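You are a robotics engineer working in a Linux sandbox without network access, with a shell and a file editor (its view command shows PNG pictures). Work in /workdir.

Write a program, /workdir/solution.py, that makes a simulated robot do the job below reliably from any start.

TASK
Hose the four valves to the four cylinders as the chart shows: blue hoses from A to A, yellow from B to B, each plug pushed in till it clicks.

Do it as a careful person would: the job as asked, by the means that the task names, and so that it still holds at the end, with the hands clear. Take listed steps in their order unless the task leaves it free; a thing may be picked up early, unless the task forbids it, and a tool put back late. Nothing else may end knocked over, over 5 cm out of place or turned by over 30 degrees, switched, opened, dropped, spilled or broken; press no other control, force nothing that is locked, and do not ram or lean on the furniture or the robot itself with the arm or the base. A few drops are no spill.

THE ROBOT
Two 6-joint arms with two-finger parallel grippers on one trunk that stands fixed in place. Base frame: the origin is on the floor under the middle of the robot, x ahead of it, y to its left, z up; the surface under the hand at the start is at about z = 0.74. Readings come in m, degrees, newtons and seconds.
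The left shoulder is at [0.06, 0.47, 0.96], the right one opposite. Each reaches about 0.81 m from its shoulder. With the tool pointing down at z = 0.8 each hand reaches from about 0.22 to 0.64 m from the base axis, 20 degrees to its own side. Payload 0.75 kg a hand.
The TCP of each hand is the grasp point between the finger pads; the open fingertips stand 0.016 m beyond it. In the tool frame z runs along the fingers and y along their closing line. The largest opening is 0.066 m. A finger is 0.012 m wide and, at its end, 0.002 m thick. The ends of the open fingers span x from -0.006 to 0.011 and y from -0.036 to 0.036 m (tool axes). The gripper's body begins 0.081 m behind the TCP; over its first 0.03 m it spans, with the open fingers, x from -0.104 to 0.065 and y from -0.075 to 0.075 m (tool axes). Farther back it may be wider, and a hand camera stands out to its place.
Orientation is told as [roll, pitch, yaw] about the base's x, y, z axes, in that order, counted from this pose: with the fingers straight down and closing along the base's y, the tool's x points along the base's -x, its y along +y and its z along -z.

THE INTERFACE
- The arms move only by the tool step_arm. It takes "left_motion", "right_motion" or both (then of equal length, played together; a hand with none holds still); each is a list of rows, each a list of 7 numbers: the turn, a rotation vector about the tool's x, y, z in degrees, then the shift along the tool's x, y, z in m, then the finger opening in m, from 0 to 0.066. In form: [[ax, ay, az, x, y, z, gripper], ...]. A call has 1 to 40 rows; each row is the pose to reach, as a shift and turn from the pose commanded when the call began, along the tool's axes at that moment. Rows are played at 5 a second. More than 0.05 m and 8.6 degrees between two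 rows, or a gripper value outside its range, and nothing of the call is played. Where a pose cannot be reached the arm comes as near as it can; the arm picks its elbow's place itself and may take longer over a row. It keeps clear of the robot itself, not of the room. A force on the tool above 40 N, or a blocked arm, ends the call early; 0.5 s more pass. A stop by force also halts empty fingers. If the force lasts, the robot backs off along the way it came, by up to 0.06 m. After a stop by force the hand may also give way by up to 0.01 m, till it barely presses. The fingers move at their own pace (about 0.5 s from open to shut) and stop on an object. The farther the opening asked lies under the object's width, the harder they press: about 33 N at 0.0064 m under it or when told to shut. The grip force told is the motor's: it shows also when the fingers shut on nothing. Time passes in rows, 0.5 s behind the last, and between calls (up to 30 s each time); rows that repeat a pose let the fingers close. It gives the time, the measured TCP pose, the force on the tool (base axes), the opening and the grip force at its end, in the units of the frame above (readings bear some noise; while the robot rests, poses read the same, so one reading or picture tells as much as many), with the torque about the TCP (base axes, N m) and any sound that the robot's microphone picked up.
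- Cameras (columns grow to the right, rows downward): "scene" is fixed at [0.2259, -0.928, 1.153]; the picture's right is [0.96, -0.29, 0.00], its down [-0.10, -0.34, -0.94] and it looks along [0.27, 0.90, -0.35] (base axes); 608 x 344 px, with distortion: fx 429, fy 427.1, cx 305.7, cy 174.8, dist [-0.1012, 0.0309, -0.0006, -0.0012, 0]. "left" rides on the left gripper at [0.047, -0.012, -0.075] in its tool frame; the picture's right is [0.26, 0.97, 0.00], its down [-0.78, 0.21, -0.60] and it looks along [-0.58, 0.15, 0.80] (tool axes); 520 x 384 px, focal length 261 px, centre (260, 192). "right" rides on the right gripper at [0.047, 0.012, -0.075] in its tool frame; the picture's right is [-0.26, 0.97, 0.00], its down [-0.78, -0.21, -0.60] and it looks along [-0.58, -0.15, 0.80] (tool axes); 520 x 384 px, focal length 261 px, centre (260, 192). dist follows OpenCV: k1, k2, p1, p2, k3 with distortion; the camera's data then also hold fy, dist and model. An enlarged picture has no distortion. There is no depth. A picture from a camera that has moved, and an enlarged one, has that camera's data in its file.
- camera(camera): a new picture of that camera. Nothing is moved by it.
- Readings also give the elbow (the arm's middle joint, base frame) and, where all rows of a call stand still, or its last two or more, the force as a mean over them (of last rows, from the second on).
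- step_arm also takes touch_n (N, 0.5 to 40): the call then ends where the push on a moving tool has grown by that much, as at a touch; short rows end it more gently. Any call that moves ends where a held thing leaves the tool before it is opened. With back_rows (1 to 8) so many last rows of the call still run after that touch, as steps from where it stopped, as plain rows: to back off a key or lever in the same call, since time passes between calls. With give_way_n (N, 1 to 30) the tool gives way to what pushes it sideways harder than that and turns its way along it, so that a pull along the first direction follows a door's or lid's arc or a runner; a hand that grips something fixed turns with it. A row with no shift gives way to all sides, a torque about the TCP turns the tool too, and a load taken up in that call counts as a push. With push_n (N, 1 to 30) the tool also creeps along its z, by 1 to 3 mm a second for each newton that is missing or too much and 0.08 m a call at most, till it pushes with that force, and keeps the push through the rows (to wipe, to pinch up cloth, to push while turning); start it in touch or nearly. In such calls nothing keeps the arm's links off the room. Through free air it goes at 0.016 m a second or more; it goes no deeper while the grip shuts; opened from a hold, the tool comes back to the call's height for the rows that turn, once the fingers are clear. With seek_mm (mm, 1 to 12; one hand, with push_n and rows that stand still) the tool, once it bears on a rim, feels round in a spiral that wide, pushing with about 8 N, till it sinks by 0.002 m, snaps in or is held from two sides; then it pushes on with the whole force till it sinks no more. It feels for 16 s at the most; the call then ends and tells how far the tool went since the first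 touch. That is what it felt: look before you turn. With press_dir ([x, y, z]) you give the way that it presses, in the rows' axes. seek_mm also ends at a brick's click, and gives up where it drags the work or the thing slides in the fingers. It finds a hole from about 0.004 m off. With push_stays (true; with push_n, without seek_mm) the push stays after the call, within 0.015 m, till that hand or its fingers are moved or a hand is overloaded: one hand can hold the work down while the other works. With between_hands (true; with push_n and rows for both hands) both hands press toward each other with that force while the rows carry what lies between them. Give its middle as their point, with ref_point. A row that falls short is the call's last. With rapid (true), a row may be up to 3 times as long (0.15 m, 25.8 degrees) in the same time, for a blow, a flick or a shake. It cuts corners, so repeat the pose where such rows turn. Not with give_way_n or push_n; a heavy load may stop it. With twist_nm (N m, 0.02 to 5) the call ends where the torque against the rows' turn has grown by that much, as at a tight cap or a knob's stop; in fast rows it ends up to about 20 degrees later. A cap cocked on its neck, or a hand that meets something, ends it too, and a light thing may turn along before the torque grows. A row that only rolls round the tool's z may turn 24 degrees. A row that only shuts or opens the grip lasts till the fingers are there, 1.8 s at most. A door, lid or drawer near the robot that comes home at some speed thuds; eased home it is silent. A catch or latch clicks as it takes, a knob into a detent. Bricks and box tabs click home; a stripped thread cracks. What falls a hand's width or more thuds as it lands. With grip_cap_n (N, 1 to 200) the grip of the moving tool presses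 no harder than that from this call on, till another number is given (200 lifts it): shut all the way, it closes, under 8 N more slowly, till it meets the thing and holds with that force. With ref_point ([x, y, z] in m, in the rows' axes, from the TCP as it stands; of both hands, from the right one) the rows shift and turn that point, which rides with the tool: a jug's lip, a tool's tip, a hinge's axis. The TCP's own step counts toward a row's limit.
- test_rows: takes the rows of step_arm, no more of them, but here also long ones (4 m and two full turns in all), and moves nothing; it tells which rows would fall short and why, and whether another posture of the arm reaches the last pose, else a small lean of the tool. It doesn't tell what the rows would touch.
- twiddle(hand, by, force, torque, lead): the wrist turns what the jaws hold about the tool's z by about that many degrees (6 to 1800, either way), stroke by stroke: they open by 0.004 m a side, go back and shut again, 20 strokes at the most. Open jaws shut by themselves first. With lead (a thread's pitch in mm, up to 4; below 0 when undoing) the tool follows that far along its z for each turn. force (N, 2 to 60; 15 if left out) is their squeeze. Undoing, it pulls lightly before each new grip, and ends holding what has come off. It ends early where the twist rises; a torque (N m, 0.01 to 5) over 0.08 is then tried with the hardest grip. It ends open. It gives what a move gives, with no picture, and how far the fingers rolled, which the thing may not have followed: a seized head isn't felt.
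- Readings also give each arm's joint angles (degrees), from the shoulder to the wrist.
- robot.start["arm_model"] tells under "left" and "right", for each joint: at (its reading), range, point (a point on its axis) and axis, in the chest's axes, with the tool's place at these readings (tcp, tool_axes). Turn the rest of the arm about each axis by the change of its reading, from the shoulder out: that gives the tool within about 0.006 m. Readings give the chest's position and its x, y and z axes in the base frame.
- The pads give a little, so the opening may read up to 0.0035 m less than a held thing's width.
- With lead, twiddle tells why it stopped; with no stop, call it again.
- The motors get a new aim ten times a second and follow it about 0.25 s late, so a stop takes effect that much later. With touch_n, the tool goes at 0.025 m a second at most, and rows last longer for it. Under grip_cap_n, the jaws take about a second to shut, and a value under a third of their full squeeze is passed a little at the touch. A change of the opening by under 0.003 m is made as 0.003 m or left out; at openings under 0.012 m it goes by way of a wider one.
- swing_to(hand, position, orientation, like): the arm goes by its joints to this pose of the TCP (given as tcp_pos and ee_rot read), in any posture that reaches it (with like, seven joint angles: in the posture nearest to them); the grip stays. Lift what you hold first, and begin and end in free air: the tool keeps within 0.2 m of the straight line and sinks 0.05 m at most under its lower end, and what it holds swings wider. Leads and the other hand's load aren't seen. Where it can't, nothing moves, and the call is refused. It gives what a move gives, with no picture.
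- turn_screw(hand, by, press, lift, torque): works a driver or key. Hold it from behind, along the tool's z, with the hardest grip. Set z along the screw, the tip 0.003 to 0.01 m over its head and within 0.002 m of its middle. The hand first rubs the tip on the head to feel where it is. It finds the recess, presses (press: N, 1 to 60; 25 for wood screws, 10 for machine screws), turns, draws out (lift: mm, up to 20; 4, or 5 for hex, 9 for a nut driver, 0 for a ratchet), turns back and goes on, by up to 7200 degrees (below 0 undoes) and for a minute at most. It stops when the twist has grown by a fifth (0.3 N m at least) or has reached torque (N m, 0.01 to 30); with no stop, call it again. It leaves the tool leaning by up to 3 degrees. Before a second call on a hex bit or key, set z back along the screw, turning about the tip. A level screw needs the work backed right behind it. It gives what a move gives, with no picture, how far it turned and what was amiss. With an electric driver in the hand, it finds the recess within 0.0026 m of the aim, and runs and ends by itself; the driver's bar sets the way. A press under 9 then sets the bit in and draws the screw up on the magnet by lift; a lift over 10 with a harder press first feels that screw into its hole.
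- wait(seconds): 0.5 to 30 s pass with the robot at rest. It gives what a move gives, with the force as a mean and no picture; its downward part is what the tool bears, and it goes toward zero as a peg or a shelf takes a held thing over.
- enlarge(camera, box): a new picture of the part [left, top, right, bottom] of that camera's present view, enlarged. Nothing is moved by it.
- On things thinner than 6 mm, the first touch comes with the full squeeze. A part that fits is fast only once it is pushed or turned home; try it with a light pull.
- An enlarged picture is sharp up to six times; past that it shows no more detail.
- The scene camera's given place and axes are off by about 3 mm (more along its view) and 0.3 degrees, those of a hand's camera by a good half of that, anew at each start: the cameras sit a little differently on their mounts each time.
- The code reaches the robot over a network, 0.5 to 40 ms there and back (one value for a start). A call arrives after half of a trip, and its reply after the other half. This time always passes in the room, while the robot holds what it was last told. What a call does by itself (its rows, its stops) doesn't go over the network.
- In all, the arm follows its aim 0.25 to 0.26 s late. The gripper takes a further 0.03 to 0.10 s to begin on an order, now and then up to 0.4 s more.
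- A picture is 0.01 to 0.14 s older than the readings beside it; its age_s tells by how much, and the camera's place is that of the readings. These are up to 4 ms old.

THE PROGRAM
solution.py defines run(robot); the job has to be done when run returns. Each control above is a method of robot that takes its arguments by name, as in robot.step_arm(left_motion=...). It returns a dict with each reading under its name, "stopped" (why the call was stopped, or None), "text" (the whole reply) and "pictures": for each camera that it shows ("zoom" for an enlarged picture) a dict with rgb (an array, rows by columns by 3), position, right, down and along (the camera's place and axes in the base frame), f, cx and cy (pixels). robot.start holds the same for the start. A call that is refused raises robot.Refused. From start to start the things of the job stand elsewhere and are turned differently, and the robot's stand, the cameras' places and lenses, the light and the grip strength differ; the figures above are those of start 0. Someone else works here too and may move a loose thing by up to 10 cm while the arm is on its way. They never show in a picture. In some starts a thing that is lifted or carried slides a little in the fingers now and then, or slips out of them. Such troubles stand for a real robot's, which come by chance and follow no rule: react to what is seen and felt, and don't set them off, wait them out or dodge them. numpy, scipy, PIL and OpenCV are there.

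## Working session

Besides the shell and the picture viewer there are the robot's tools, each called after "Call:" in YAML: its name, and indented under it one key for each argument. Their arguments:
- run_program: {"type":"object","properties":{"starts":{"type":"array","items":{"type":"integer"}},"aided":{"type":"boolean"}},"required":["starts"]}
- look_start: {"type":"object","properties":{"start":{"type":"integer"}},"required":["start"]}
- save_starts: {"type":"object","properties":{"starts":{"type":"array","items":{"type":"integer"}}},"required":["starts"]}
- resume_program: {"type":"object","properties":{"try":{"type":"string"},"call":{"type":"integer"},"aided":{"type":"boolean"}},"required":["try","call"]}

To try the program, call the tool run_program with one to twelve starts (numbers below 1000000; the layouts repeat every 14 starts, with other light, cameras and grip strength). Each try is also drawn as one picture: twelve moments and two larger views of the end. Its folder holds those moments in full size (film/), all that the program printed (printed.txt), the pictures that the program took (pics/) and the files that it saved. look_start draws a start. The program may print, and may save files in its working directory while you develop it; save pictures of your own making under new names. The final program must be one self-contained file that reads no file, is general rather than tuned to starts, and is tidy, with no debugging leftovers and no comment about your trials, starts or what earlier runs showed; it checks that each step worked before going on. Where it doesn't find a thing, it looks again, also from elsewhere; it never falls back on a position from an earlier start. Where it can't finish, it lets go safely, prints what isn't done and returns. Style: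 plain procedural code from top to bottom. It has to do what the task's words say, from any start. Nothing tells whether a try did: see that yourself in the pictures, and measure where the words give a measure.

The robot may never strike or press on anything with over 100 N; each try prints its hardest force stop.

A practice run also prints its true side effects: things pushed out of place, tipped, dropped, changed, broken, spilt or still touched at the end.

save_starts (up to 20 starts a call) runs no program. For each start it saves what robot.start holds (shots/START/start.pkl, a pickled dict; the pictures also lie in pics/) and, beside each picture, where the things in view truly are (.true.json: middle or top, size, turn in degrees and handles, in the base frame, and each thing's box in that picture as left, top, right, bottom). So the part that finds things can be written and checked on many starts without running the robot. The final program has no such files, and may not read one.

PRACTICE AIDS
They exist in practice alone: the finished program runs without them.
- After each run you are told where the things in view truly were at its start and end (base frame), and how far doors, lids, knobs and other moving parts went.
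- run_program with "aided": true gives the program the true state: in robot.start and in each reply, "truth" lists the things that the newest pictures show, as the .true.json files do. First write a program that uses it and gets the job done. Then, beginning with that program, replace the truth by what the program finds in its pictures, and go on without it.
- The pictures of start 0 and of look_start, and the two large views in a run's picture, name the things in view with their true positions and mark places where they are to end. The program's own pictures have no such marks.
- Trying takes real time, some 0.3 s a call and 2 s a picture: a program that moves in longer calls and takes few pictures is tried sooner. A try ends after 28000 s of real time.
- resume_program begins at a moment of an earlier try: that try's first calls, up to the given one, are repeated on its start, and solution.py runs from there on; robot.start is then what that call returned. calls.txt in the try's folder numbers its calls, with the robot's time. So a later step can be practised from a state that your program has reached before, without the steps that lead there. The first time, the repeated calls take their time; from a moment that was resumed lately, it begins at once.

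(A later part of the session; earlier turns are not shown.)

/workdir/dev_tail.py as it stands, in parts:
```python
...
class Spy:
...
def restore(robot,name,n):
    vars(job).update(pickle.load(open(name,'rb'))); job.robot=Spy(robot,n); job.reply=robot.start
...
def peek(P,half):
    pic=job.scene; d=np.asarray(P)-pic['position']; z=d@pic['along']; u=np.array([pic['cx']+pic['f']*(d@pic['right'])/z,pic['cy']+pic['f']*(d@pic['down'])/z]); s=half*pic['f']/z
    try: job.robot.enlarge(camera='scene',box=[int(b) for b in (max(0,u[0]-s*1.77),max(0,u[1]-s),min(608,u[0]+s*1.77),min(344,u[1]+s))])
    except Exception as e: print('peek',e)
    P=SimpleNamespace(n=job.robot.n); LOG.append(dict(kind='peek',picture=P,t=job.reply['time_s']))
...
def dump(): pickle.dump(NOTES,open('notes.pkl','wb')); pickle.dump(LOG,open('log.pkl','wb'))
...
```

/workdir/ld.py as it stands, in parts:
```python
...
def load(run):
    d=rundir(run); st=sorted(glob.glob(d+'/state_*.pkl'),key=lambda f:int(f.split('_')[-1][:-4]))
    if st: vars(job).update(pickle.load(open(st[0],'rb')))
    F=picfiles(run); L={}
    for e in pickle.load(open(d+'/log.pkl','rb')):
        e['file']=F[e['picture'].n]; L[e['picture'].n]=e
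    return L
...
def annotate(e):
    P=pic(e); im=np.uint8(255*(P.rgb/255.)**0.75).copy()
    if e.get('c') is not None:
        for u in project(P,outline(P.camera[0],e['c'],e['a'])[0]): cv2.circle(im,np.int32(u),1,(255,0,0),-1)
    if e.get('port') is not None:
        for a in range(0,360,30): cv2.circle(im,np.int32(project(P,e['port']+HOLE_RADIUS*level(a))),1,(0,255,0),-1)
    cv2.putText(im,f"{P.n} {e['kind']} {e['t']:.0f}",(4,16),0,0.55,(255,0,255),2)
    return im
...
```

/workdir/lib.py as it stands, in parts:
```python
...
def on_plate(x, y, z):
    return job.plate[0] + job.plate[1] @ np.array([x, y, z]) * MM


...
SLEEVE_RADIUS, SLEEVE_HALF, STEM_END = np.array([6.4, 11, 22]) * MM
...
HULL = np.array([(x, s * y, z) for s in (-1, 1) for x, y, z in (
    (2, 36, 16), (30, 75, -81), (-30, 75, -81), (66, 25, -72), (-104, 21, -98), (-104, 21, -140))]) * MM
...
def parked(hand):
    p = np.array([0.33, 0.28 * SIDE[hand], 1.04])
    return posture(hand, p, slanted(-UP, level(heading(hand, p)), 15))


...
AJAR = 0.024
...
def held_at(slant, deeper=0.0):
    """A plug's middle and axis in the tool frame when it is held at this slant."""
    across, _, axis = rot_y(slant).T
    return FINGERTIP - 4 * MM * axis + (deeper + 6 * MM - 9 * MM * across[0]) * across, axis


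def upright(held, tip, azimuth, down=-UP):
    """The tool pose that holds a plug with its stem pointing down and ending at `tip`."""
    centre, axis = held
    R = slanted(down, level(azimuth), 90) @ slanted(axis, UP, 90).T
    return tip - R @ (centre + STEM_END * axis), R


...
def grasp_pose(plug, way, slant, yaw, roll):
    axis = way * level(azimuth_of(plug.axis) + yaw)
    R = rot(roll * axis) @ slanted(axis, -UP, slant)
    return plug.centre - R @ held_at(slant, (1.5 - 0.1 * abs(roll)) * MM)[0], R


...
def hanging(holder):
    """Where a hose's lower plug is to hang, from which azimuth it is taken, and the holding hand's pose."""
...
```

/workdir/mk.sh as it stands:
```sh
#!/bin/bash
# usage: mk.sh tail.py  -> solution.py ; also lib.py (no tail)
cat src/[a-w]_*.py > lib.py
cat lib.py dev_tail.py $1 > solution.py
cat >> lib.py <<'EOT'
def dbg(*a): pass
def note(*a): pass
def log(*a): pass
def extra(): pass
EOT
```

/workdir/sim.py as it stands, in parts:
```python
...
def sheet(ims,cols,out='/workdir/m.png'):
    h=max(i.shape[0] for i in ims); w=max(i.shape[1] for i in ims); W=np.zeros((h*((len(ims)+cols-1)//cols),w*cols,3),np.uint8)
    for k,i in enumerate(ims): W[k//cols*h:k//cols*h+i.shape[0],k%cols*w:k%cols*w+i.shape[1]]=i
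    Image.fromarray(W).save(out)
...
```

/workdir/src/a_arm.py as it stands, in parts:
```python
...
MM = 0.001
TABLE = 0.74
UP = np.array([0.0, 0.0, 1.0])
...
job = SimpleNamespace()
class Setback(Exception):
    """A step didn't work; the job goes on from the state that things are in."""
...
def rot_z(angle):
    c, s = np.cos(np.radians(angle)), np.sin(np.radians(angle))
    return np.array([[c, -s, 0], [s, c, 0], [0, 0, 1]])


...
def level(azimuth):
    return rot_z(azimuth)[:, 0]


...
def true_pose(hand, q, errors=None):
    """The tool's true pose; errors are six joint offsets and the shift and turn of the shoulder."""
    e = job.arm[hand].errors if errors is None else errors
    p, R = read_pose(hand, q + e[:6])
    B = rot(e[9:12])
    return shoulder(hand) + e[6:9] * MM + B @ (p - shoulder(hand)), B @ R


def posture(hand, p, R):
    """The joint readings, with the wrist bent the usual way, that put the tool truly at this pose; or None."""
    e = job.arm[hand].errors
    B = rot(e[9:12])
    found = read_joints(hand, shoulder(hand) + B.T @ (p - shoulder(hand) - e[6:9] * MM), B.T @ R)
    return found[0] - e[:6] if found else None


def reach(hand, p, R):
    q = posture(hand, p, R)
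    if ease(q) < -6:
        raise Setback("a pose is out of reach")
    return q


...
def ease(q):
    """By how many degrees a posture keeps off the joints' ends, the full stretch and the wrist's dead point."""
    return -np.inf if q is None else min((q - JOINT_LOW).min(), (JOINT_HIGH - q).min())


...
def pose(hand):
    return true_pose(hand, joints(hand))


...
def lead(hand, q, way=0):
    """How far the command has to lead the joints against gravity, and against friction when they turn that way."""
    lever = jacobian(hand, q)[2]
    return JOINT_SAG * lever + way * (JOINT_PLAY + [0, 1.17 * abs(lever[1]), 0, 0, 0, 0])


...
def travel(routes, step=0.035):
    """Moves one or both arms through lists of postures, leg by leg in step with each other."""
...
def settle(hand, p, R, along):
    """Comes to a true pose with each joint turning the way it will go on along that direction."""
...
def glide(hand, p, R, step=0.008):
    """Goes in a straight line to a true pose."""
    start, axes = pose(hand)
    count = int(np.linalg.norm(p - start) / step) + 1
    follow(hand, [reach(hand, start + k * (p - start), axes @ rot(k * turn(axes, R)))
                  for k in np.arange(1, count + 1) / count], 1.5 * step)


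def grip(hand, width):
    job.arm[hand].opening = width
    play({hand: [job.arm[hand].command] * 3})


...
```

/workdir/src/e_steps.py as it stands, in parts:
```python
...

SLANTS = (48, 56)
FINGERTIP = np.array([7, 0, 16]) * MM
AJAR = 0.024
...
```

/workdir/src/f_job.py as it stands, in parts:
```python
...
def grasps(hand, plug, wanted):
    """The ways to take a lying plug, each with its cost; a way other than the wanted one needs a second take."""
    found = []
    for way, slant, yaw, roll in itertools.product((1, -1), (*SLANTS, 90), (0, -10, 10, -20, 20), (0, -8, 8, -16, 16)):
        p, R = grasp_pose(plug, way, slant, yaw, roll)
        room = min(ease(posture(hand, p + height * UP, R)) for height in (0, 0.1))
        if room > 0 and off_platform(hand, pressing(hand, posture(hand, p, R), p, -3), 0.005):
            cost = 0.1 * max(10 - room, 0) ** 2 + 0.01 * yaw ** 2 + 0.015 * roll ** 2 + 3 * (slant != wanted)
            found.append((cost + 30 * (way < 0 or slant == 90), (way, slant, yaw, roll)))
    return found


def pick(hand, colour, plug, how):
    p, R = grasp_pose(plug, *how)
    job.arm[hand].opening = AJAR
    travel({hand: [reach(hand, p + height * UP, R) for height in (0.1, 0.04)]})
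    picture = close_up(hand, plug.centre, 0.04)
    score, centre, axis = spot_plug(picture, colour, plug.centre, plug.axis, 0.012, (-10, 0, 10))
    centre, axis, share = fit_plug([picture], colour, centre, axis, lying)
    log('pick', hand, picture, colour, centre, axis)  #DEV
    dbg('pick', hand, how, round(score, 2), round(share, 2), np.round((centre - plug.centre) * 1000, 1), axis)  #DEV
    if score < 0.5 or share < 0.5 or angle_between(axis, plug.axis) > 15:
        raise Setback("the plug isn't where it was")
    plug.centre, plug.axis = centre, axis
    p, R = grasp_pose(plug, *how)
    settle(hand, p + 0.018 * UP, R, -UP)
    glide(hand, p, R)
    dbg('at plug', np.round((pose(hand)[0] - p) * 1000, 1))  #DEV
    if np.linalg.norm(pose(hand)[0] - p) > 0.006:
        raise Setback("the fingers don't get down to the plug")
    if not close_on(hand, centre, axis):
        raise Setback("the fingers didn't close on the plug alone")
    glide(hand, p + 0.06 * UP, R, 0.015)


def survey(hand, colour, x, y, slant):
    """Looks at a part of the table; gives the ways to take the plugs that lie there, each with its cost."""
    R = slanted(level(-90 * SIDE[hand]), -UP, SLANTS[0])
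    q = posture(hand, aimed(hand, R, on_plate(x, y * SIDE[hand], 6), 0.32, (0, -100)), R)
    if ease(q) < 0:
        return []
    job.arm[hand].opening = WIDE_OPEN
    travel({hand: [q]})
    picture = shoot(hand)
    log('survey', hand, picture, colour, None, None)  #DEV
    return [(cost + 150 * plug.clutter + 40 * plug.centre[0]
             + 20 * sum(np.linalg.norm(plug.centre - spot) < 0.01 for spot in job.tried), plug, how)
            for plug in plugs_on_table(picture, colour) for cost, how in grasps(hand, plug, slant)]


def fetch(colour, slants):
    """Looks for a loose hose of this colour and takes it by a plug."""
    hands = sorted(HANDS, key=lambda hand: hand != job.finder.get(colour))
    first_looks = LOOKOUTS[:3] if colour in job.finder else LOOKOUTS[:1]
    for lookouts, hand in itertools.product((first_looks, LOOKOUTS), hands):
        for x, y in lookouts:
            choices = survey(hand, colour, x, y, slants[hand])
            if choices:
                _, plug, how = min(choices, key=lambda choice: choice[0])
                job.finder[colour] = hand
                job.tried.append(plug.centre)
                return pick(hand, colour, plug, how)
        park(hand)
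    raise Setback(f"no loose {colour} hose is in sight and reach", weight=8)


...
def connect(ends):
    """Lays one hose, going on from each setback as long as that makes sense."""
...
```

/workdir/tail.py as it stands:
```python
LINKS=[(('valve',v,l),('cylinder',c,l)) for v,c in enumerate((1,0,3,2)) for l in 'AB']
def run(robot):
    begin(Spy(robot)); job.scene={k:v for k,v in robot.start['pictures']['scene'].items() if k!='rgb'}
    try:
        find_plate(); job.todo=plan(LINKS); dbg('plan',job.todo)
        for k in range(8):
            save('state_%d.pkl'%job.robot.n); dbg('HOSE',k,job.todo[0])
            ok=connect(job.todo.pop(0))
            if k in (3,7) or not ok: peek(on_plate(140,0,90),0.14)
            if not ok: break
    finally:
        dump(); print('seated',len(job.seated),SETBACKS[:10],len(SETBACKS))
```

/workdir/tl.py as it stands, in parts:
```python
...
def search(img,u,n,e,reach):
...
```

View /workdir/m.png

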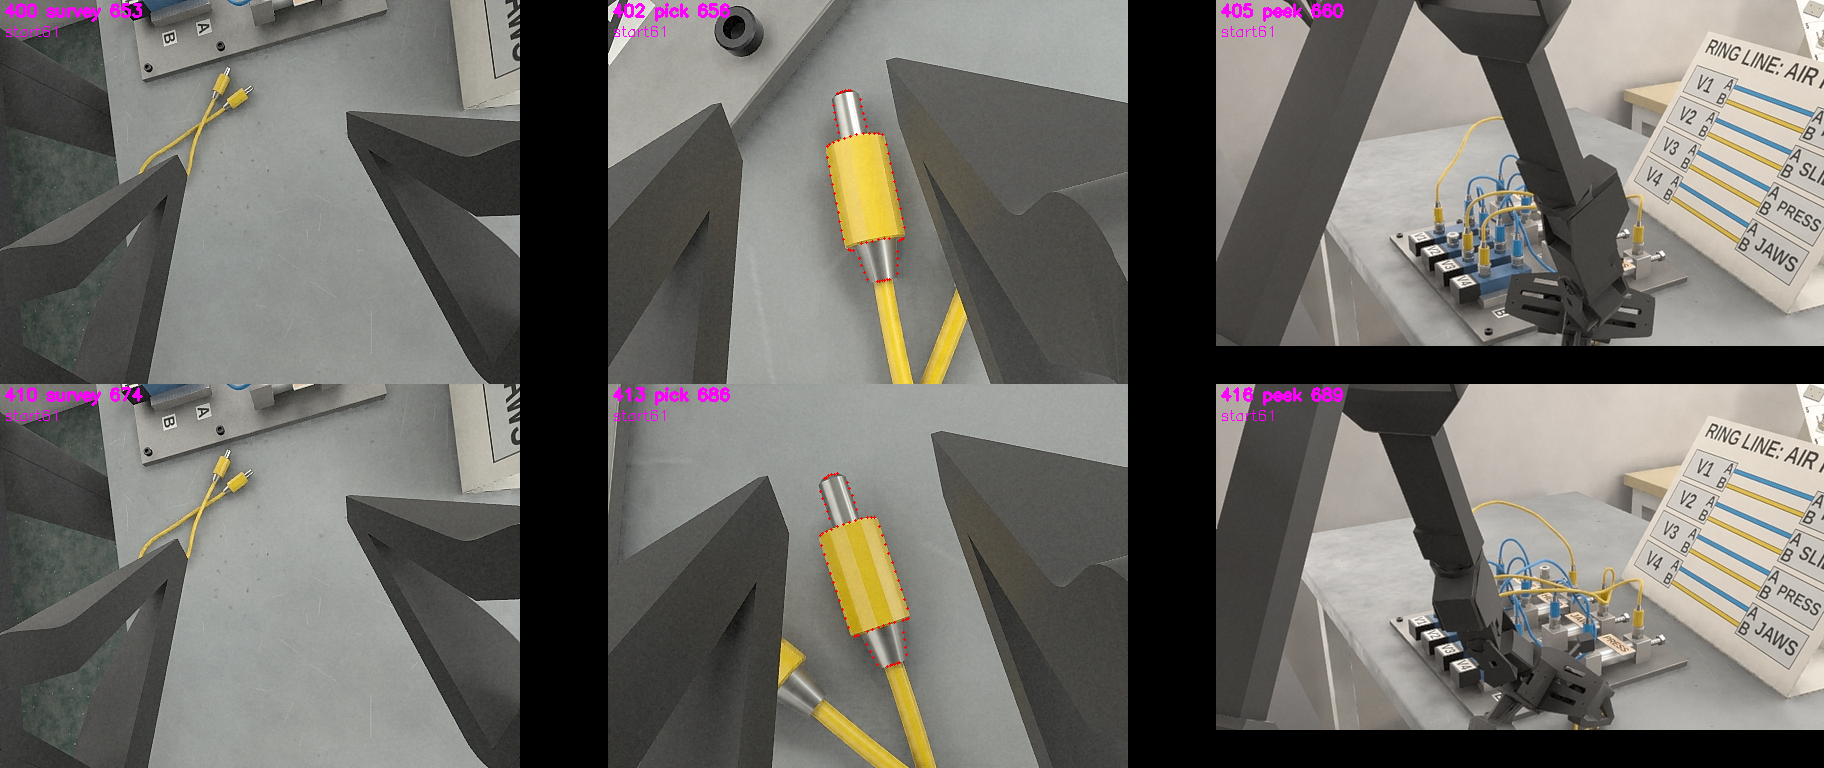

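```bash
cd /workdir && python3 - <<'EOF'
from ld import *
for run,ns in (('022_start61',(302,353,404,415,426,436)),):
    L=load(run); N=pickle.load(open('runs/'+run+'/notes.pkl','rb'))
    for n in ns:
        for e in N:
            if e[0]=='play' and n-1<=e[5]<=n:
                h='right'; q,f,m,o,g=e[3][h]; cmd=e[2][0][h]
                p,R=true_pose(h,q)
                print(e[5],'q',q.round(1),'cmd-q',(cmd-q-lead(h,q)).round(1),'F',f,'M',m,'tcp',p.round(4),'hullz',np.round(((p+HULL@R.T)[:,2]-on_plate(0,0,0)[2])*1000).astype(int))
        print()
EOF
grep -h -B3 "don't get down" runs/021*/dev.log | grep -E "pick|at plug" | cut -c1-150; grep -h "at plug" runs/02[12]*/dev.log | python3 -c "
import sys,re,numpy as np
A=np.array([list(map(float,re.search(r'\[(.*)\]',l)[1].split())) for l in sys.stdin]); print(len(A),np.percentile(A[:,2],[5,25,50,75,85,90,95]))"
```

```text
301 q [12.6 42.8 94.  61.  47.1 64.5] cmd-q [ 0.3  0.8 -0.4  0.3 -0.1 -0.4] F [-9.4, -2.2, 4.3] M [0.09, -0.03, 0.09] tcp [ 0.5168 -0.2388  0.7715] hullz [ 20 111  71 128  34  65  20 111  71 128  34  65]
302 q [12.7 45.4 93.3 62.5 46.2 62.6] cmd-q [ 0.2  0.8 -0.2  0.5 -0.1 -0.9] F [-8.9, -3.3, 6.2] M [-0.05, 0.04, -0.03] tcp [ 0.5167 -0.238   0.7532] hullz [  2  93  53 110  16  47   2  93  53 110  16  47]

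352 q [12.7 59.  59.7 49.  60.5 80.4] cmd-q [ 0.4  0.9 -0.7 -0.1 -0.1 -0. ] F [-14.6, -4.7, 5.1] M [-0.09, 0.15, 0.04] tcp [ 0.6015 -0.2146  0.7708] hullz [ 19 110  70 128  33  64  20 110  70 128  33  64]
353 q [12.8 60.9 59.4 49.8 59.4 79. ] cmd-q [ 0.4  1.2 -1.2 -0.3  0.1  0.2] F [-14.5, -4.0, 5.6] M [-0.1, 0.1, 0.05] tcp [ 0.6006 -0.2147  0.7533] hullz [  2  93  52 110  15  46   2  93  52 110  15  46]

403 q [ 23.6  32.6 117.3 101.4  26.7  59.7] cmd-q [ 0.2  0.9 -0.4  0.1 -0.  -0.3] F [-5.1, -3.0, 4.8] M [-0.12, 0.02, -0.06] tcp [ 0.4545 -0.2036  0.7739] hullz [ 28 123  83 133  38  69  18 102  62 126  32  63]
404 q [ 23.8  35.4 116.7 106.2  27.6  54.1] cmd-q [-0.1  1.3 -0.4  0.1 -0.4 -0.3] F [-6.1, -2.1, 9.7] M [-0.18, 0.0, -0.04] tcp [ 0.4539 -0.2006  0.7587] hullz [ 13 107  67 118  22  52   3  86  46 111  16  47]

414 q [ 42.4  32.6 116.7 -99.   26.6 -59.3] cmd-q [-0.3  1.  -0.5 -0.2  0.3  0.7] F [-5.7, -3.4, 5.1] M [-0.09, 0.03, 0.01] tcp [ 0.4657 -0.2171  0.7747] hullz [ 18 103  63 127  34  65  29 124  84 134  40  70]
415 q [  42.    35.8  115.8 -103.8   27.9  -53. ] cmd-q [ 0.1  1.  -0.2 -0.3 -0.5  0.2] F [-4.9, -5.7, 9.6] M [0.07, 0.13, 0.06] tcp [ 0.4703 -0.2207  0.7586] hullz [  3  86  46 111  16  46  12 107  67 118  22  52]

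425 q [ 42.4  32.8 116.8 -99.8  26.6 -58.5] cmd-q [-0.3  0.8 -0.4 -0.1  0.   0.4] F [-4.9, -3.1, 5.5] M [-0.05, 0.04, 0.01] tcp [ 0.4656 -0.2172  0.7738] hullz [ 18 102  62 126  33  63  28 123  83 133  39  69]
426 q [  41.9   35.4  116.3 -104.9   27.5  -52.8] cmd-q [ 0.2  1.3 -0.5  0.1 -0.4  0.2] F [-5.2, -5.9, 9.8] M [0.06, 0.12, 0.09] tcp [ 0.4696 -0.2208  0.7598] hullz [  4  87  47 112  17  47  14 108  68 119  23  53]

435 q [ 23.7  32.9 116.8 102.4  25.7  60. ] cmd-q [ 0.1  0.8 -0.3 -0.   0.3 -0.5] F [-5.0, -3.6, 5.2] M [-0.09, 0.0, -0.12] tcp [ 0.4591 -0.2042  0.7725] hullz [ 26 122  82 132  37  68  16 101  61 125  32  62]
436 q [ 23.7  35.6 116.1 106.6  27.3  54.4] cmd-q [-0.4  1.2 -0.1  0.6 -0.5 -0.6] F [-8.8, -3.0, 11.8] M [-0.22, -0.01, -0.09] tcp [ 0.4586 -0.2007  0.7594] hullz [ 13 108  67 119  22  52   3  87  47 112  16  47]

190 325.6 pick left (1, 48, 0, 0) 0.81 0.85 [-2.  -1.  -1.2] [-0.7326 -0.6805 -0.0116]
192 328.7 at plug [ 4.5 -5.8  5.8]
442 718.7 pick right (1, 48, 10, 8) 0.91 0.77 [ 0.3  1.2 -0.1] [0.8061 0.5912 0.0259]
444 721.8 at plug [1.  5.4 6.3]
360 593.4 pick right (1, 48, 0, 0) 0.92 0.7 [-0.1  0.7 -0.8] [ 0.9998 -0.0032 -0.021 ]
362 596.6 at plug [ 3.3 -2.2  4.6]
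169 [0.6  1.   1.3  1.8  2.88 4.08 5.9 ]
```

```bash
cd /workdir && python3 - <<'EOF'
import glob,re,numpy as np,collections
D=collections.defaultdict(list)
for f in sorted(glob.glob('runs/01[5-9]*/dev.log')+glob.glob('runs/02*/dev.log')):
    how=None
    for l in open(f):
        m=re.search(r' pick (\w+) \((.*?)\)',l)
        if m: how=tuple(map(int,m[2].split(',')))
        if 'at plug' in l and how and len(how)==4 and 'start61' not in f:
            D[how[1],abs(how[3])].append(float(re.search(r'\[(.*)\]',l)[1].split()[2]))
for k in sorted(D): print(k,len(D[k]),np.percentile(D[k],[5,25,50,75,90,100]).round(1))
EOF
```

```text
(48, 0) 231 [ 0.5  0.9  1.2  1.6  4.6 23.9]
(48, 8) 19 [ 1.2  1.8  2.3  2.9  6.8 23.2]
(48, 16) 5 [2.7 2.8 3.2 3.3 3.4 3.5]
(56, 16) 1 [2.9 2.9 2.9 2.9 2.9 2.9]
```

```bash
cd /workdir && cp runs/022_start61/state_398.pkl state1.pkl && cat > tail_x.py <<'EOF'
def run(robot):
    restore(robot,'state1.pkl',398)
    h='right'; job.arm[h].opening=AJAR
    try:
        for az in (70,):
          for slant,roll in ((70,0),(56,0),(48,0),(44,0),(40,0),(36,0),(48,8),(48,-8),(48,16)):
            plug=SimpleNamespace(centre=np.array([0.58,-0.27,on_plate(0,0,0)[2]+SLEEVE_RADIUS]),axis=level(az))
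            p,R=grasp_pose(plug,1,slant,0,roll)
            travel({h:[reach(h,p+0.05*UP,R)]})
            settle(h,p+0.03*UP,R,-UP); glide(h,p+0.012*UP,R); f0=np.array(job.reply[h+'_force']); m0=np.array(job.reply[h+'_moment']); out=[]
            for dz in (4,0,-4,-8):
                glide(h,p+dz*MM*UP,R); out.append((round((pose(h)[0]-p)[2]*1000,1),round(job.reply[h+'_force'][2]-f0[2],1)))
            P,A=pose(h); F=np.array(job.reply[h+'_force'])-f0; M=np.array(job.reply[h+'_moment'])-m0
            print(slant,roll,[(float(a),float(b)) for a,b in out],'tcp z %.1f'%((P[2]-on_plate(0,0,0)[2])*1000),'slant %.1f'%np.degrees(np.arcsin(-A[2,2])),'lever',np.round(np.array([-M[1],M[0],0])/F[2]@rot_z(az)*1000))
            glide(h,p+0.04*UP,R)
    finally: dump()
EOF
./mk.sh tail_x.py
```

```text
(no output)
```

Call:
resume_program:
  try: "022_start61"
  call: 398

```text
start 61: the program crashed; ended at 647 s after 0 calls; force stops 0; side effects: none; picture: runs/023_start61/film.png
truly, at the start (base frame, m): blue air hose middle [0.41, 0.31, 0.743]; blue hose plug middle [0.343, 0.233, 0.746], turned -20.0 degrees; blue hose plug middle [0.382, 0.212, 0.746], turned -18.0 degrees; blue air hose middle [0.491, 0.363, 0.745]; blue hose plug middle [0.444, 0.262, 0.746], turned 164.0 degrees; blue hose plug middle [0.489, 0.274, 0.746], turned 159.0 degrees; blue air hose middle [0.555, 0.33, 0.744]; blue hose plug middle [0.536, 0.237, 0.746], turned 4.0 degrees; blue hose plug middle [0.58, 0.224, 0.746], turned 4.0 degrees; blue air hose middle [0.705, 0.319, 0.743]; blue hose plug middle [0.658, 0.229, 0.746], turned -9.0 degrees; blue hose plug middle [0.7, 0.217, 0.746], turned -1.0 degrees; yellow air hose middle [0.401, -0.337, 0.744];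 yellow hose plug middle [0.342, -0.249, 0.746], turned 23.0 degrees; yellow hose plug middle [0.384, -0.242, 0.746], turned 24.0 degrees; yellow air hose middle [0.458, -0.308, 0.745]
truly, at the end (base frame, m): blue air hose middle [0.495, -0.085, 0.815]; blue hose plug middle [0.522, -0.04, 0.806], turned 115.0 degrees; blue hose plug middle [0.448, -0.072, 0.805], turned 80.0 degrees; blue air hose middle [0.505, 0.077, 0.813]; blue hose plug middle [0.522, 0.12, 0.806], turned 159.0 degrees; blue hose plug middle [0.448, 0.024, 0.805], turned 95.0 degrees; blue air hose middle [0.507, 0.077, 0.814]; blue hose plug middle [0.448, 0.072, 0.805], turned 109.0 degrees; blue hose plug middle [0.522, 0.04, 0.806], turned 92.0 degrees; blue air hose middle [0.522, -0.039, 0.839]; blue hose plug middle [0.448, -0.024, 0.805], turned 177.0 degrees; blue hose plug middle [0.522, -0.12, 0.806], turned 48.0 degrees; yellow air hose middle [0.509, 0.09, 0.878]; yellow hose plug middle [0.6, 0.04, 0.806], turned 134.0 degrees; yellow hose plug middle [0.402, 0.072, 0.805], turned 52.0 degrees; yellow air hose middle [0.391, -0.262, 0.744]
Traceback (most recent call last):
  File "solution.py", line 1555, in run
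    restore(robot,'state1.pkl',398)
    ~~~~~~~^^^^^^^^^^^^^^^^^^^^^^^^
  File "solution.py", line 1513, in restore
    vars(job).update(pickle.load(open(name,'rb'))); job.robot=Spy(robot,n); job.reply=robot.start
                                 ~~~~^^^^^^^^^^^
FileNotFoundError: [Errno 2] No such file or directory: 'state1.pkl'
```

```bash
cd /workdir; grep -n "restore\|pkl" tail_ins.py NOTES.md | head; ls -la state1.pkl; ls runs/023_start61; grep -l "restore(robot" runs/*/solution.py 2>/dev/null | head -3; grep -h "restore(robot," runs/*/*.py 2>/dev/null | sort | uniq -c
```

```text
tail_ins.py:70:        find_plate(); save('state.pkl')
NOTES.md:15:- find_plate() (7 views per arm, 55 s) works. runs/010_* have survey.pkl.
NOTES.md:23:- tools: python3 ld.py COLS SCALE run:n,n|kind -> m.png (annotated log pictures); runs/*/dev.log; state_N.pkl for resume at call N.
-rw-r--r-- 1 agent agent 6241 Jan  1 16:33 state1.pkl
calls.txt
film
film.png
printed.txt
solution.py
runs/011_start1/solution.py
runs/012_start1/solution.py
runs/013_start5/solution.py
      1     restore(robot,'state1.pkl',398)
     11 def restore(robot,name):
     40 def restore(robot,name,n):
```

```bash
cd /workdir && python3 - <<'EOF'
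s=open('dev_tail.py').read()
s=s.replace("""def restore(robot,name,n):
    vars(job).update(pickle.load(open(name,'rb'))); job.robot=Spy(robot,n); job.reply=robot.start""","""def restore(robot):
    import base64
    vars(job).update(pickle.loads(base64.b64decode(STATE))); job.robot=Spy(robot,STATE_N); job.reply=robot.start""")
open('dev_tail.py','w').write(s)
EOF
cat > res.sh <<'EOF'
#!/bin/bash
# usage: res.sh tail.py RUN CALL  -> solution.py with the state of runs/RUN/state_CALL.pkl embedded
./mk.sh $1
echo "STATE_N=$3" >> solution.py
echo "STATE='$(base64 -w0 runs/$2/state_$3.pkl)'" >> solution.py
EOF
chmod +x res.sh; sed -i "s/restore(robot,'state1.pkl',398)/restore(robot)/" tail_x.py; ./res.sh tail_x.py 022_start61 398
```

```text
(no output)
```

Call:
resume_program:
  try: "022_start61"
  call: 398

```text
start 61: the program crashed; ended at 709 s after 46 calls; force stops 1, the hardest at 40 N; side effects: none; picture: runs/024_start61/film.png
truly, at the start (base frame, m): blue air hose middle [0.41, 0.31, 0.743]; blue hose plug middle [0.343, 0.233, 0.746], turned -20.0 degrees; blue hose plug middle [0.382, 0.212, 0.746], turned -18.0 degrees; blue air hose middle [0.491, 0.363, 0.745]; blue hose plug middle [0.444, 0.262, 0.746], turned 164.0 degrees; blue hose plug middle [0.489, 0.274, 0.746], turned 159.0 degrees; blue air hose middle [0.555, 0.33, 0.744]; blue hose plug middle [0.536, 0.237, 0.746], turned 4.0 degrees; blue hose plug middle [0.58, 0.224, 0.746], turned 4.0 degrees; blue air hose middle [0.705, 0.319, 0.743]; blue hose plug middle [0.658, 0.229, 0.746], turned -9.0 degrees; blue hose plug middle [0.7, 0.217, 0.746], turned -1.0 degrees; yellow air hose middle [0.401, -0.337, 0.744]; yellow hose plug middle [0.342, -0.249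, 0.746], turned 23.0 degrees; yellow hose plug middle [0.384, -0.242, 0.746], turned 24.0 degrees; yellow air hose middle [0.458, -0.308, 0.745]
truly, at the end (base frame, m): blue air hose middle [0.495, -0.085, 0.815]; blue hose plug middle [0.522, -0.04, 0.806], turned 115.0 degrees; blue hose plug middle [0.448, -0.072, 0.805], turned 80.0 degrees; blue air hose middle [0.505, 0.077, 0.813]; blue hose plug middle [0.522, 0.12, 0.806], turned 159.0 degrees; blue hose plug middle [0.448, 0.024, 0.805], turned 95.0 degrees; blue air hose middle [0.507, 0.077, 0.814]; blue hose plug middle [0.448, 0.072, 0.805], turned 109.0 degrees; blue hose plug middle [0.522, 0.04, 0.806], turned 92.0 degrees; blue air hose middle [0.522, -0.039, 0.839]; blue hose plug middle [0.448, -0.024, 0.805], turned 177.0 degrees; blue hose plug middle [0.522, -0.12, 0.806], turned 48.0 degrees; yellow air hose middle [0.509, 0.09, 0.878]; yellow hose plug middle [0.6, 0.04, 0.806], turned 134.0 degrees; yellow hose plug middle [0.402, 0.072, 0.805], turned 52.0 degrees; yellow air hose middle [0.391, -0.262, 0.744]
70 0 [(6.6, 0.6), (0.8, -0.4), (0.3, 3.8), (0.2, 9.5)] tcp z 14.8 slant 69.7 lever [ 8. 13.  0.]
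56 0 [(5.1, 2.3), (1.9, 2.3), (0.1, 6.9), (0.1, 10.0)] tcp z 13.4 slant 55.6 lever [-1. -3.  0.]
48 0 [(4.7, -0.2), (1.4, -0.8), (0.1, 4.4), (0.1, 8.6)] tcp z 12.2 slant 47.3 lever [-10.   4.   0.]
44 0 [(3.4, 0.0), (0.2, -1.5), (0.1, 4.1), (-0.0, 7.4)] tcp z 11.4 slant 43.2 lever [11.  5.  0.]
40 0 [(6.6, 1.7), (6.9, 8.2), (7.5, 17.1), (7.8, 19.0)] tcp z 18.5 slant 39.2 lever [-192.   16.    0.]
Traceback (most recent call last):
  File "solution.py", line 1566, in run
    glide(h,p+dz*MM*UP,R); out.append((round((pose(h)[0]-p)[2]*1000,1),round(job.reply[h+'_force'][2]-f0[2],1)))
    ~~~~~^^^^^^^^^^^^^^^^
  File "solution.py", line 333, in glide
    follow(hand, [reach(hand, start + k * (p - start), axes @ rot(k * turn(axes, R)))
    ~~~~~~^^^^^^^^^^^^^^^^^^^^^^^^^^^^^^^^^^^^^^^^^^^^^^^^^^^^^^^^^^^^^^^^^^^^^^^^^^^
  File "solution.py", line 302, in follow
    play({hand: path[1:] + path[-1:]})
    ~~~~^^^^^^^^^^^^^^^^^^^^^^^^^^^^^^
  File "solution.py", line 231, in play
    raise Setback(job.reply["stopped"] or "the arm fell short")
<run_path>.Setback: stopped in row 4 (right hand): the force on the tool passed its limit at 40 N (the readings are from after the stop); the commanded pose is now the measured one
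```

```bash
cd /workdir && python3 - <<'EOF'
s=open('src/f_job.py').read()
s=s.replace('''        raise Setback("the fingers don't get down to the plug")
''','''        grip(hand, 2 * AJAR)  # drags aside what the fingers have landed on
        raise Setback("the fingers don't get down to the plug")
''')
s=s.replace('''    return [(cost + 150 * plug.clutter + 40 * plug.centre[0]
             + 20 * sum(np.linalg.norm(plug.centre - spot) < 0.01 for spot in job.tried), plug, how)
            for plug in plugs_on_table(picture, colour) for cost, how in grasps(hand, plug, slant)]
''','''    return [(cost + 150 * plug.clutter + 40 * plug.centre[0] + 35 * times_tried(plug, how), plug, how)
            for plug in plugs_on_table(picture, colour) for cost, how in grasps(hand, plug, slant)]
''')
s=s.replace('''def survey(''','''def times_tried(plug, how):
    return sum(np.linalg.norm(plug.centre - spot) < 0.012 and (how[1] == STEEP) == (slant == STEEP)
               for spot, slant in job.tried)


def survey(''')
s=s.replace("job.tried.append(plug.centre)","job.tried.append((plug.centre, how[1]))")
s=s.replace("(*SLANTS, 90)","(*SLANTS, STEEP)").replace("slant == 90)","slant == STEEP)")
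open('src/f_job.py','w').write(s)
s=open('src/e_steps.py').read()
s=s.replace("SLANTS = (48, 56)\n","SLANTS = (48, 56)  # between the fingers and a plug that is to be pushed in\nSTEEP = 90  # takes a plug out of a crowd\n")
open('src/e_steps.py','w').write(s)
EOF
cat > tail_x.py <<'EOF'
def run(robot):
    restore(robot); job.tried=[(np.array([0.46,-0.195,0.747]),48),(np.array([0.476,-0.217,0.747]),48)]
    try:
        ok=connect(job.todo.pop(0)); peek(on_plate(140,0,90),0.14)
    finally:
        dump(); print('seated',len(job.seated),SETBACKS[:10],len(SETBACKS))
EOF
./res.sh tail_x.py 022_start61 398; for s in 52 66; do grep -E -B14 "SETBACK" runs/022_start$s/dev.log | grep -E "SETBACK|upright|hangs|off" | cut -c1-130; done
```

```text
198 326.8 upright right 0.82 0.88 [0.3519 0.0539 0.9986] [-2. -5.]
200 328.0 upright right -0.0 0.0 [0.3497 0.0411 1.0007] [ 6. -6.]
200 328.0 SETBACK no hanging plug shows
211 350.7 upright right 0.13 0.28 [0.426  0.0363 0.9274] [-30.  22.]
211 350.7 SETBACK no hanging plug shows
367 599.6 upright left 0.88 0.85 [ 0.37   -0.0784  1.0021] [-2.  1.]
369 600.9 upright left 0.97 0.95 [ 0.3711 -0.0639  1.0033] [ 1. -4.]
371 602.0 upright left 0.95 0.91 [ 0.3718 -0.062   1.0034] [ 1. -4.]
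371 602.0 hangs [  2. -12.   3.] [4. 1.]
373 604.6 upright left 0.96 0.77 [ 0.3724 -0.0627  1.003 ] [-1.  3.]
373 604.6   off [32.9  0.8  1.8] [-0.   6.7  0.1]
375 606.5 upright left 0.94 0.93 [ 0.3722 -0.0611  1.0034] [ 1. -3.]
375 606.5   off [-1.8 -0.3 -0.5] [ 0.3 -6.   0.1]
377 607.5 upright left 0.93 0.69 [ 0.3731 -0.0642  1.0017] [-2.  7.]
377 607.5   off [ 4.9  0.2 -4.1] [-0.  10.4  0.2]
379 608.7 upright left 0.96 0.85 [ 0.3722 -0.0604  1.0035] [ 1. -3.]
379 608.7   off [-6.9  1.3  0.1] [ -0.1 -10.   -0.1]
381 610.1 upright left 0.93 0.8 [ 0.3702 -0.0593  1.0037] [ 1. -3.]
381 610.1   off [-1.9 -1.6 -2.8] [0.1 0.3 0.1]
382 611.2 SETBACK the plug keeps out of the fingers
393 634.0 upright left 0.0 0.28 [ 0.3144 -0.014   1.0114] [-8.  2.]
393 634.0 SETBACK no hanging plug shows
```

Call:
resume_program:
  try: "022_start61"
  call: 398

```text
start 61: the program crashed; ended at 647 s after 0 calls; force stops 0; side effects: none; picture: runs/025_start61/film.png
truly, at the start (base frame, m): blue air hose middle [0.41, 0.31, 0.743]; blue hose plug middle [0.343, 0.233, 0.746], turned -20.0 degrees; blue hose plug middle [0.382, 0.212, 0.746], turned -18.0 degrees; blue air hose middle [0.491, 0.363, 0.745]; blue hose plug middle [0.444, 0.262, 0.746], turned 164.0 degrees; blue hose plug middle [0.489, 0.274, 0.746], turned 159.0 degrees; blue air hose middle [0.555, 0.33, 0.744]; blue hose plug middle [0.536, 0.237, 0.746], turned 4.0 degrees; blue hose plug middle [0.58, 0.224, 0.746], turned 4.0 degrees; blue air hose middle [0.705, 0.319, 0.743]; blue hose plug middle [0.658, 0.229, 0.746], turned -9.0 degrees; blue hose plug middle [0.7, 0.217, 0.746], turned -1.0 degrees; yellow air hose middle [0.401, -0.337, 0.744]; yellow hose plug middle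 [0.342, -0.249, 0.746], turned 23.0 degrees; yellow hose plug middle [0.384, -0.242, 0.746], turned 24.0 degrees; yellow air hose middle [0.458, -0.308, 0.745]
truly, at the end (base frame, m): blue air hose middle [0.495, -0.085, 0.815]; blue hose plug middle [0.522, -0.04, 0.806], turned 115.0 degrees; blue hose plug middle [0.448, -0.072, 0.805], turned 80.0 degrees; blue air hose middle [0.505, 0.077, 0.813]; blue hose plug middle [0.522, 0.12, 0.806], turned 159.0 degrees; blue hose plug middle [0.448, 0.024, 0.805], turned 95.0 degrees; blue air hose middle [0.507, 0.077, 0.814]; blue hose plug middle [0.448, 0.072, 0.805], turned 109.0 degrees; blue hose plug middle [0.522, 0.04, 0.806], turned 92.0 degrees; blue air hose middle [0.522, -0.039, 0.839]; blue hose plug middle [0.448, -0.024, 0.805], turned 177.0 degrees; blue hose plug middle [0.522, -0.12, 0.806], turned 48.0 degrees; yellow air hose middle [0.509, 0.09, 0.878]; yellow hose plug middle [0.6, 0.04, 0.806], turned 134.0 degrees; yellow hose plug middle [0.402, 0.072, 0.805], turned 52.0 degrees; yellow air hose middle [0.391, -0.262, 0.744]
seated 14 [] 0
Traceback (most recent call last):
  File "solution.py", line 1564, in run
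    ok=connect(job.todo.pop(0)); peek(on_plate(140,0,90),0.14)
  File "solution.py", line 1491, in connect
    next_step(ends)
    ~~~~~~~~~^^^^^^
  File "solution.py", line 1454, in next_step
    fetch(colour, slants)
    ~~~~~^^^^^^^^^^^^^^^^
  File "solution.py", line 1185, in fetch
    choices = survey(hand, colour, x, y, slants[hand])
  File "solution.py", line 1168, in survey
    q = posture(hand, aimed(hand, R, on_plate(x, y * SIDE[hand], 6), 0.32, (0, -100)), R)
                      ~~~~~^^^^^^^^^^^^^^^^^^^^^^^^^^^^^^^^^^^^^^^^^^^^^^^^^^^^^^^^^^
  File "solution.py", line 420, in aimed
    return target - R @ (place + distance * axes @ unit([*pixel, job.robot.start["pictures"][hand]["f"]]))
                                                                 ~~~~~~~~~~~~~~~~~~~~~~~~~~~^^^^^^
KeyError: 'right'
```

```bash
cd /workdir && python3 ld.py 4 0.8 022_start66:367,371,373,375,377,381,383,393 022_start52:198,200,201,211
```

```text
(no output)
```

View /workdir/m.png

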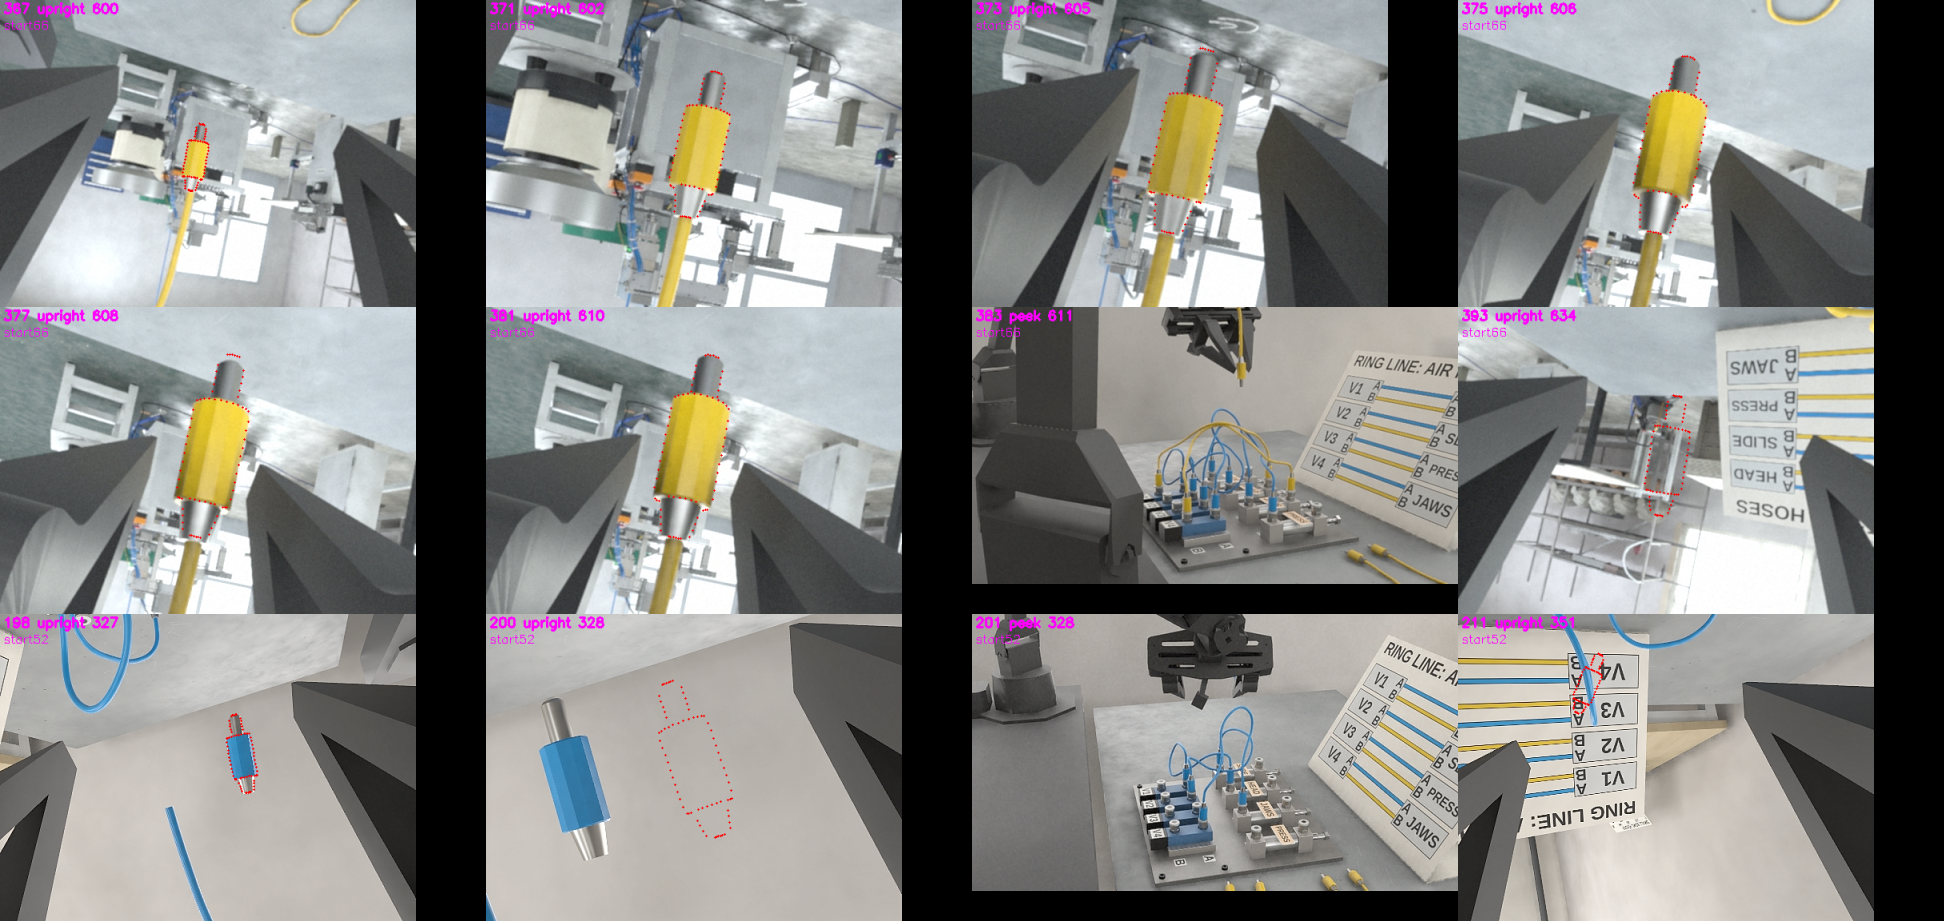

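```bash
cd /workdir && python3 - <<'EOF'
from ld import *
ims=[]
for run,ns in (('022_start66',(391,392,393,394)),('022_start52',(209,210,211,212))):
    L=load(run)
    for n in ns:
        if n in L: ims.append(annotate(L[n])); print(run,n,L[n]['kind'],L[n].get('c'),L[n]['pose'][0] if 'pose' in L[n] else '')
sheet(ims,3)
EOF
```

```text
022_start66 392 held [ 0.4028 -0.029   1.3451] [ 0.3914 -0.0351  1.341 ]
022_start66 393 upright [ 0.3144 -0.014   1.0114] [0.2925 0.0094 1.0155]
022_start66 394 peek None 
022_start52 210 held [0.4025 0.0295 1.3456] [0.3924 0.0359 1.3413]
022_start52 211 upright [0.426  0.0363 0.9274] [ 0.2936 -0.0091  1.0154]
022_start52 212 peek None 
```

View /workdir/m.png

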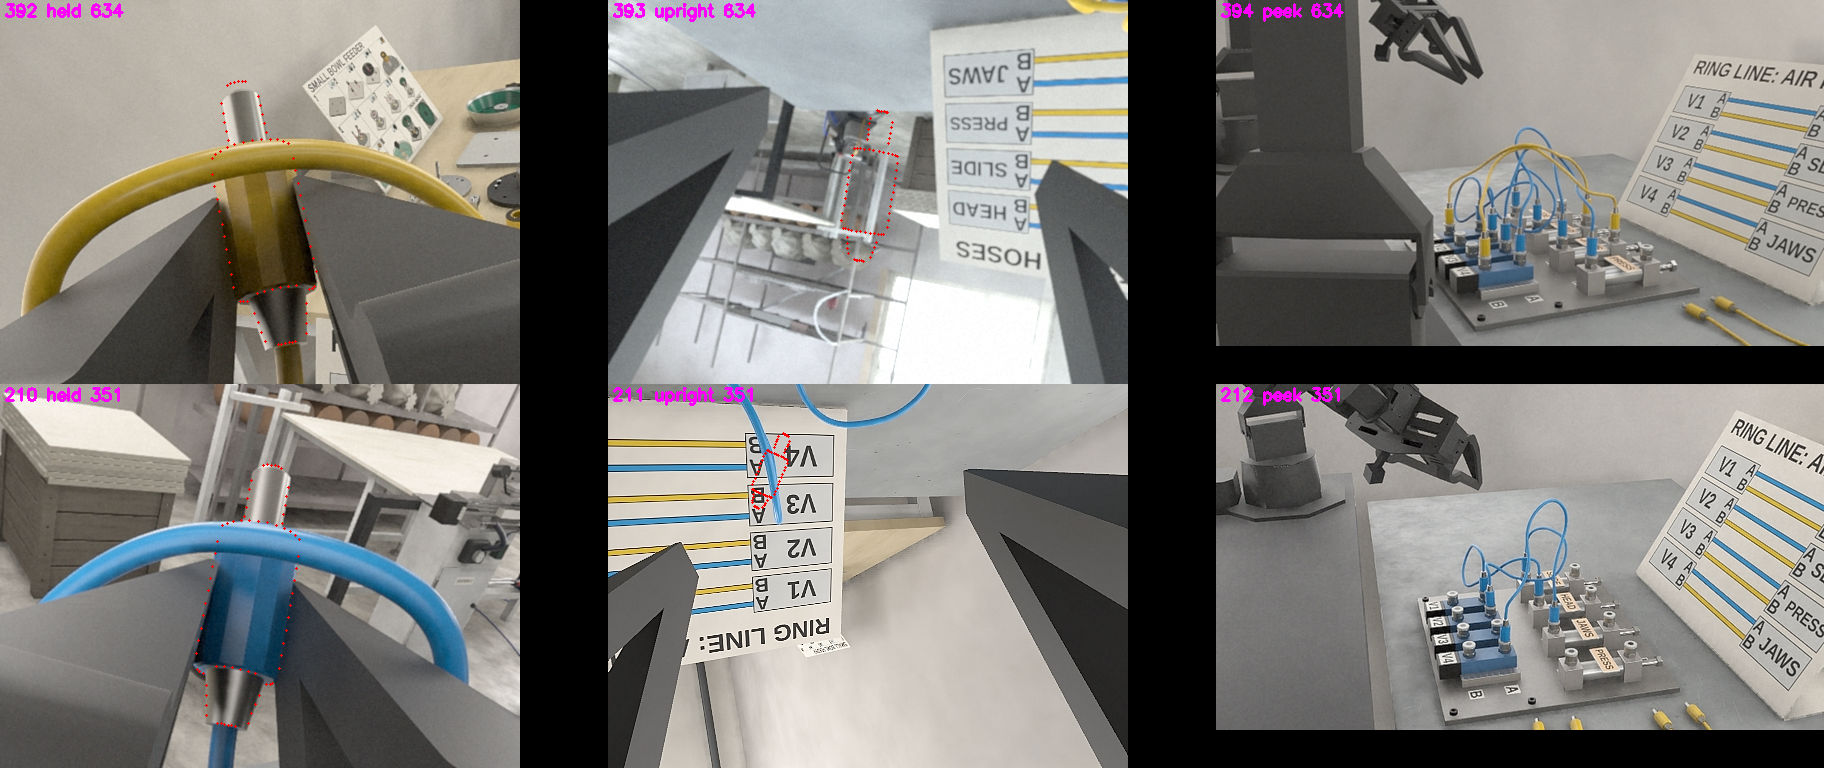

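```bash
cd /workdir && python3 - <<'EOF'
from ld import *
load('022_start66')
for h in ('right',):
    job.arm[h].plug=held_at(48,1.5*MM); job.arm[h].errors[:]=0
    for x0 in (0.255,0.355):
      job.plate=(np.array([x0,0,TABLE]),np.eye(3))
      for f in (-10,10,30,45,55,65,75,85,100,110,120):
        import lib; lib.CATCHES=((f,80),); job.offers={h:0}
        site,az,over,R=hanging(h); q=posture(h,over,R); print(x0,f,q.round(),round(ease(q)))
      for az in (0,20,35,50,65,80,95,110):
        q=posture('left',*upright(held_at(48),site-STEM_END*UP,-az)); q2=posture('left',*upright(held_at(48),site-STEM_END*UP-0.09*level(-az),-az)); print(' catcher',az,q.round(),round(ease(q)),round(ease(q2)))
print(parked('right').round())
N=pickle.load(open('runs/022_start66/notes.pkl','rb'))
for e in N:
    if e[0]=='play' and 358<=e[5]<=405 and 'right' in e[2][0]: print(e[5],e[3]['right'][0].round())
EOF
```

```text
0.255 -10 [  73.   37.   16.  -86.   84. -127.] -9
0.255 10 [  70.   15.   55.  -79.   62. -113.] 30
0.255 30 [  64.    5.   69.  -67.   38. -118.] 26
0.255 45 [  58.    1.   74.  -40.   20. -142.] 8
0.255 55 [ 53.   0.  74.   8.  16. 172.] -2
0.255 65 [ 48.   1.  73.  48.  23. 134.] 11
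0.255 75 [ 44.   4.  70.  65.  35. 119.] 23
0.255 85 [ 40.   8.  65.  73.  47. 114.] 35
0.255 100 [ 36.  17.  52.  80.  66. 114.] 27
0.255 110 [ 35.  25.  38.  83.  77. 117.] 13Traceback (most recent call last):
  File "<stdin>", line 9, in <module>
AttributeError: 'NoneType' object has no attribute 'round'
```

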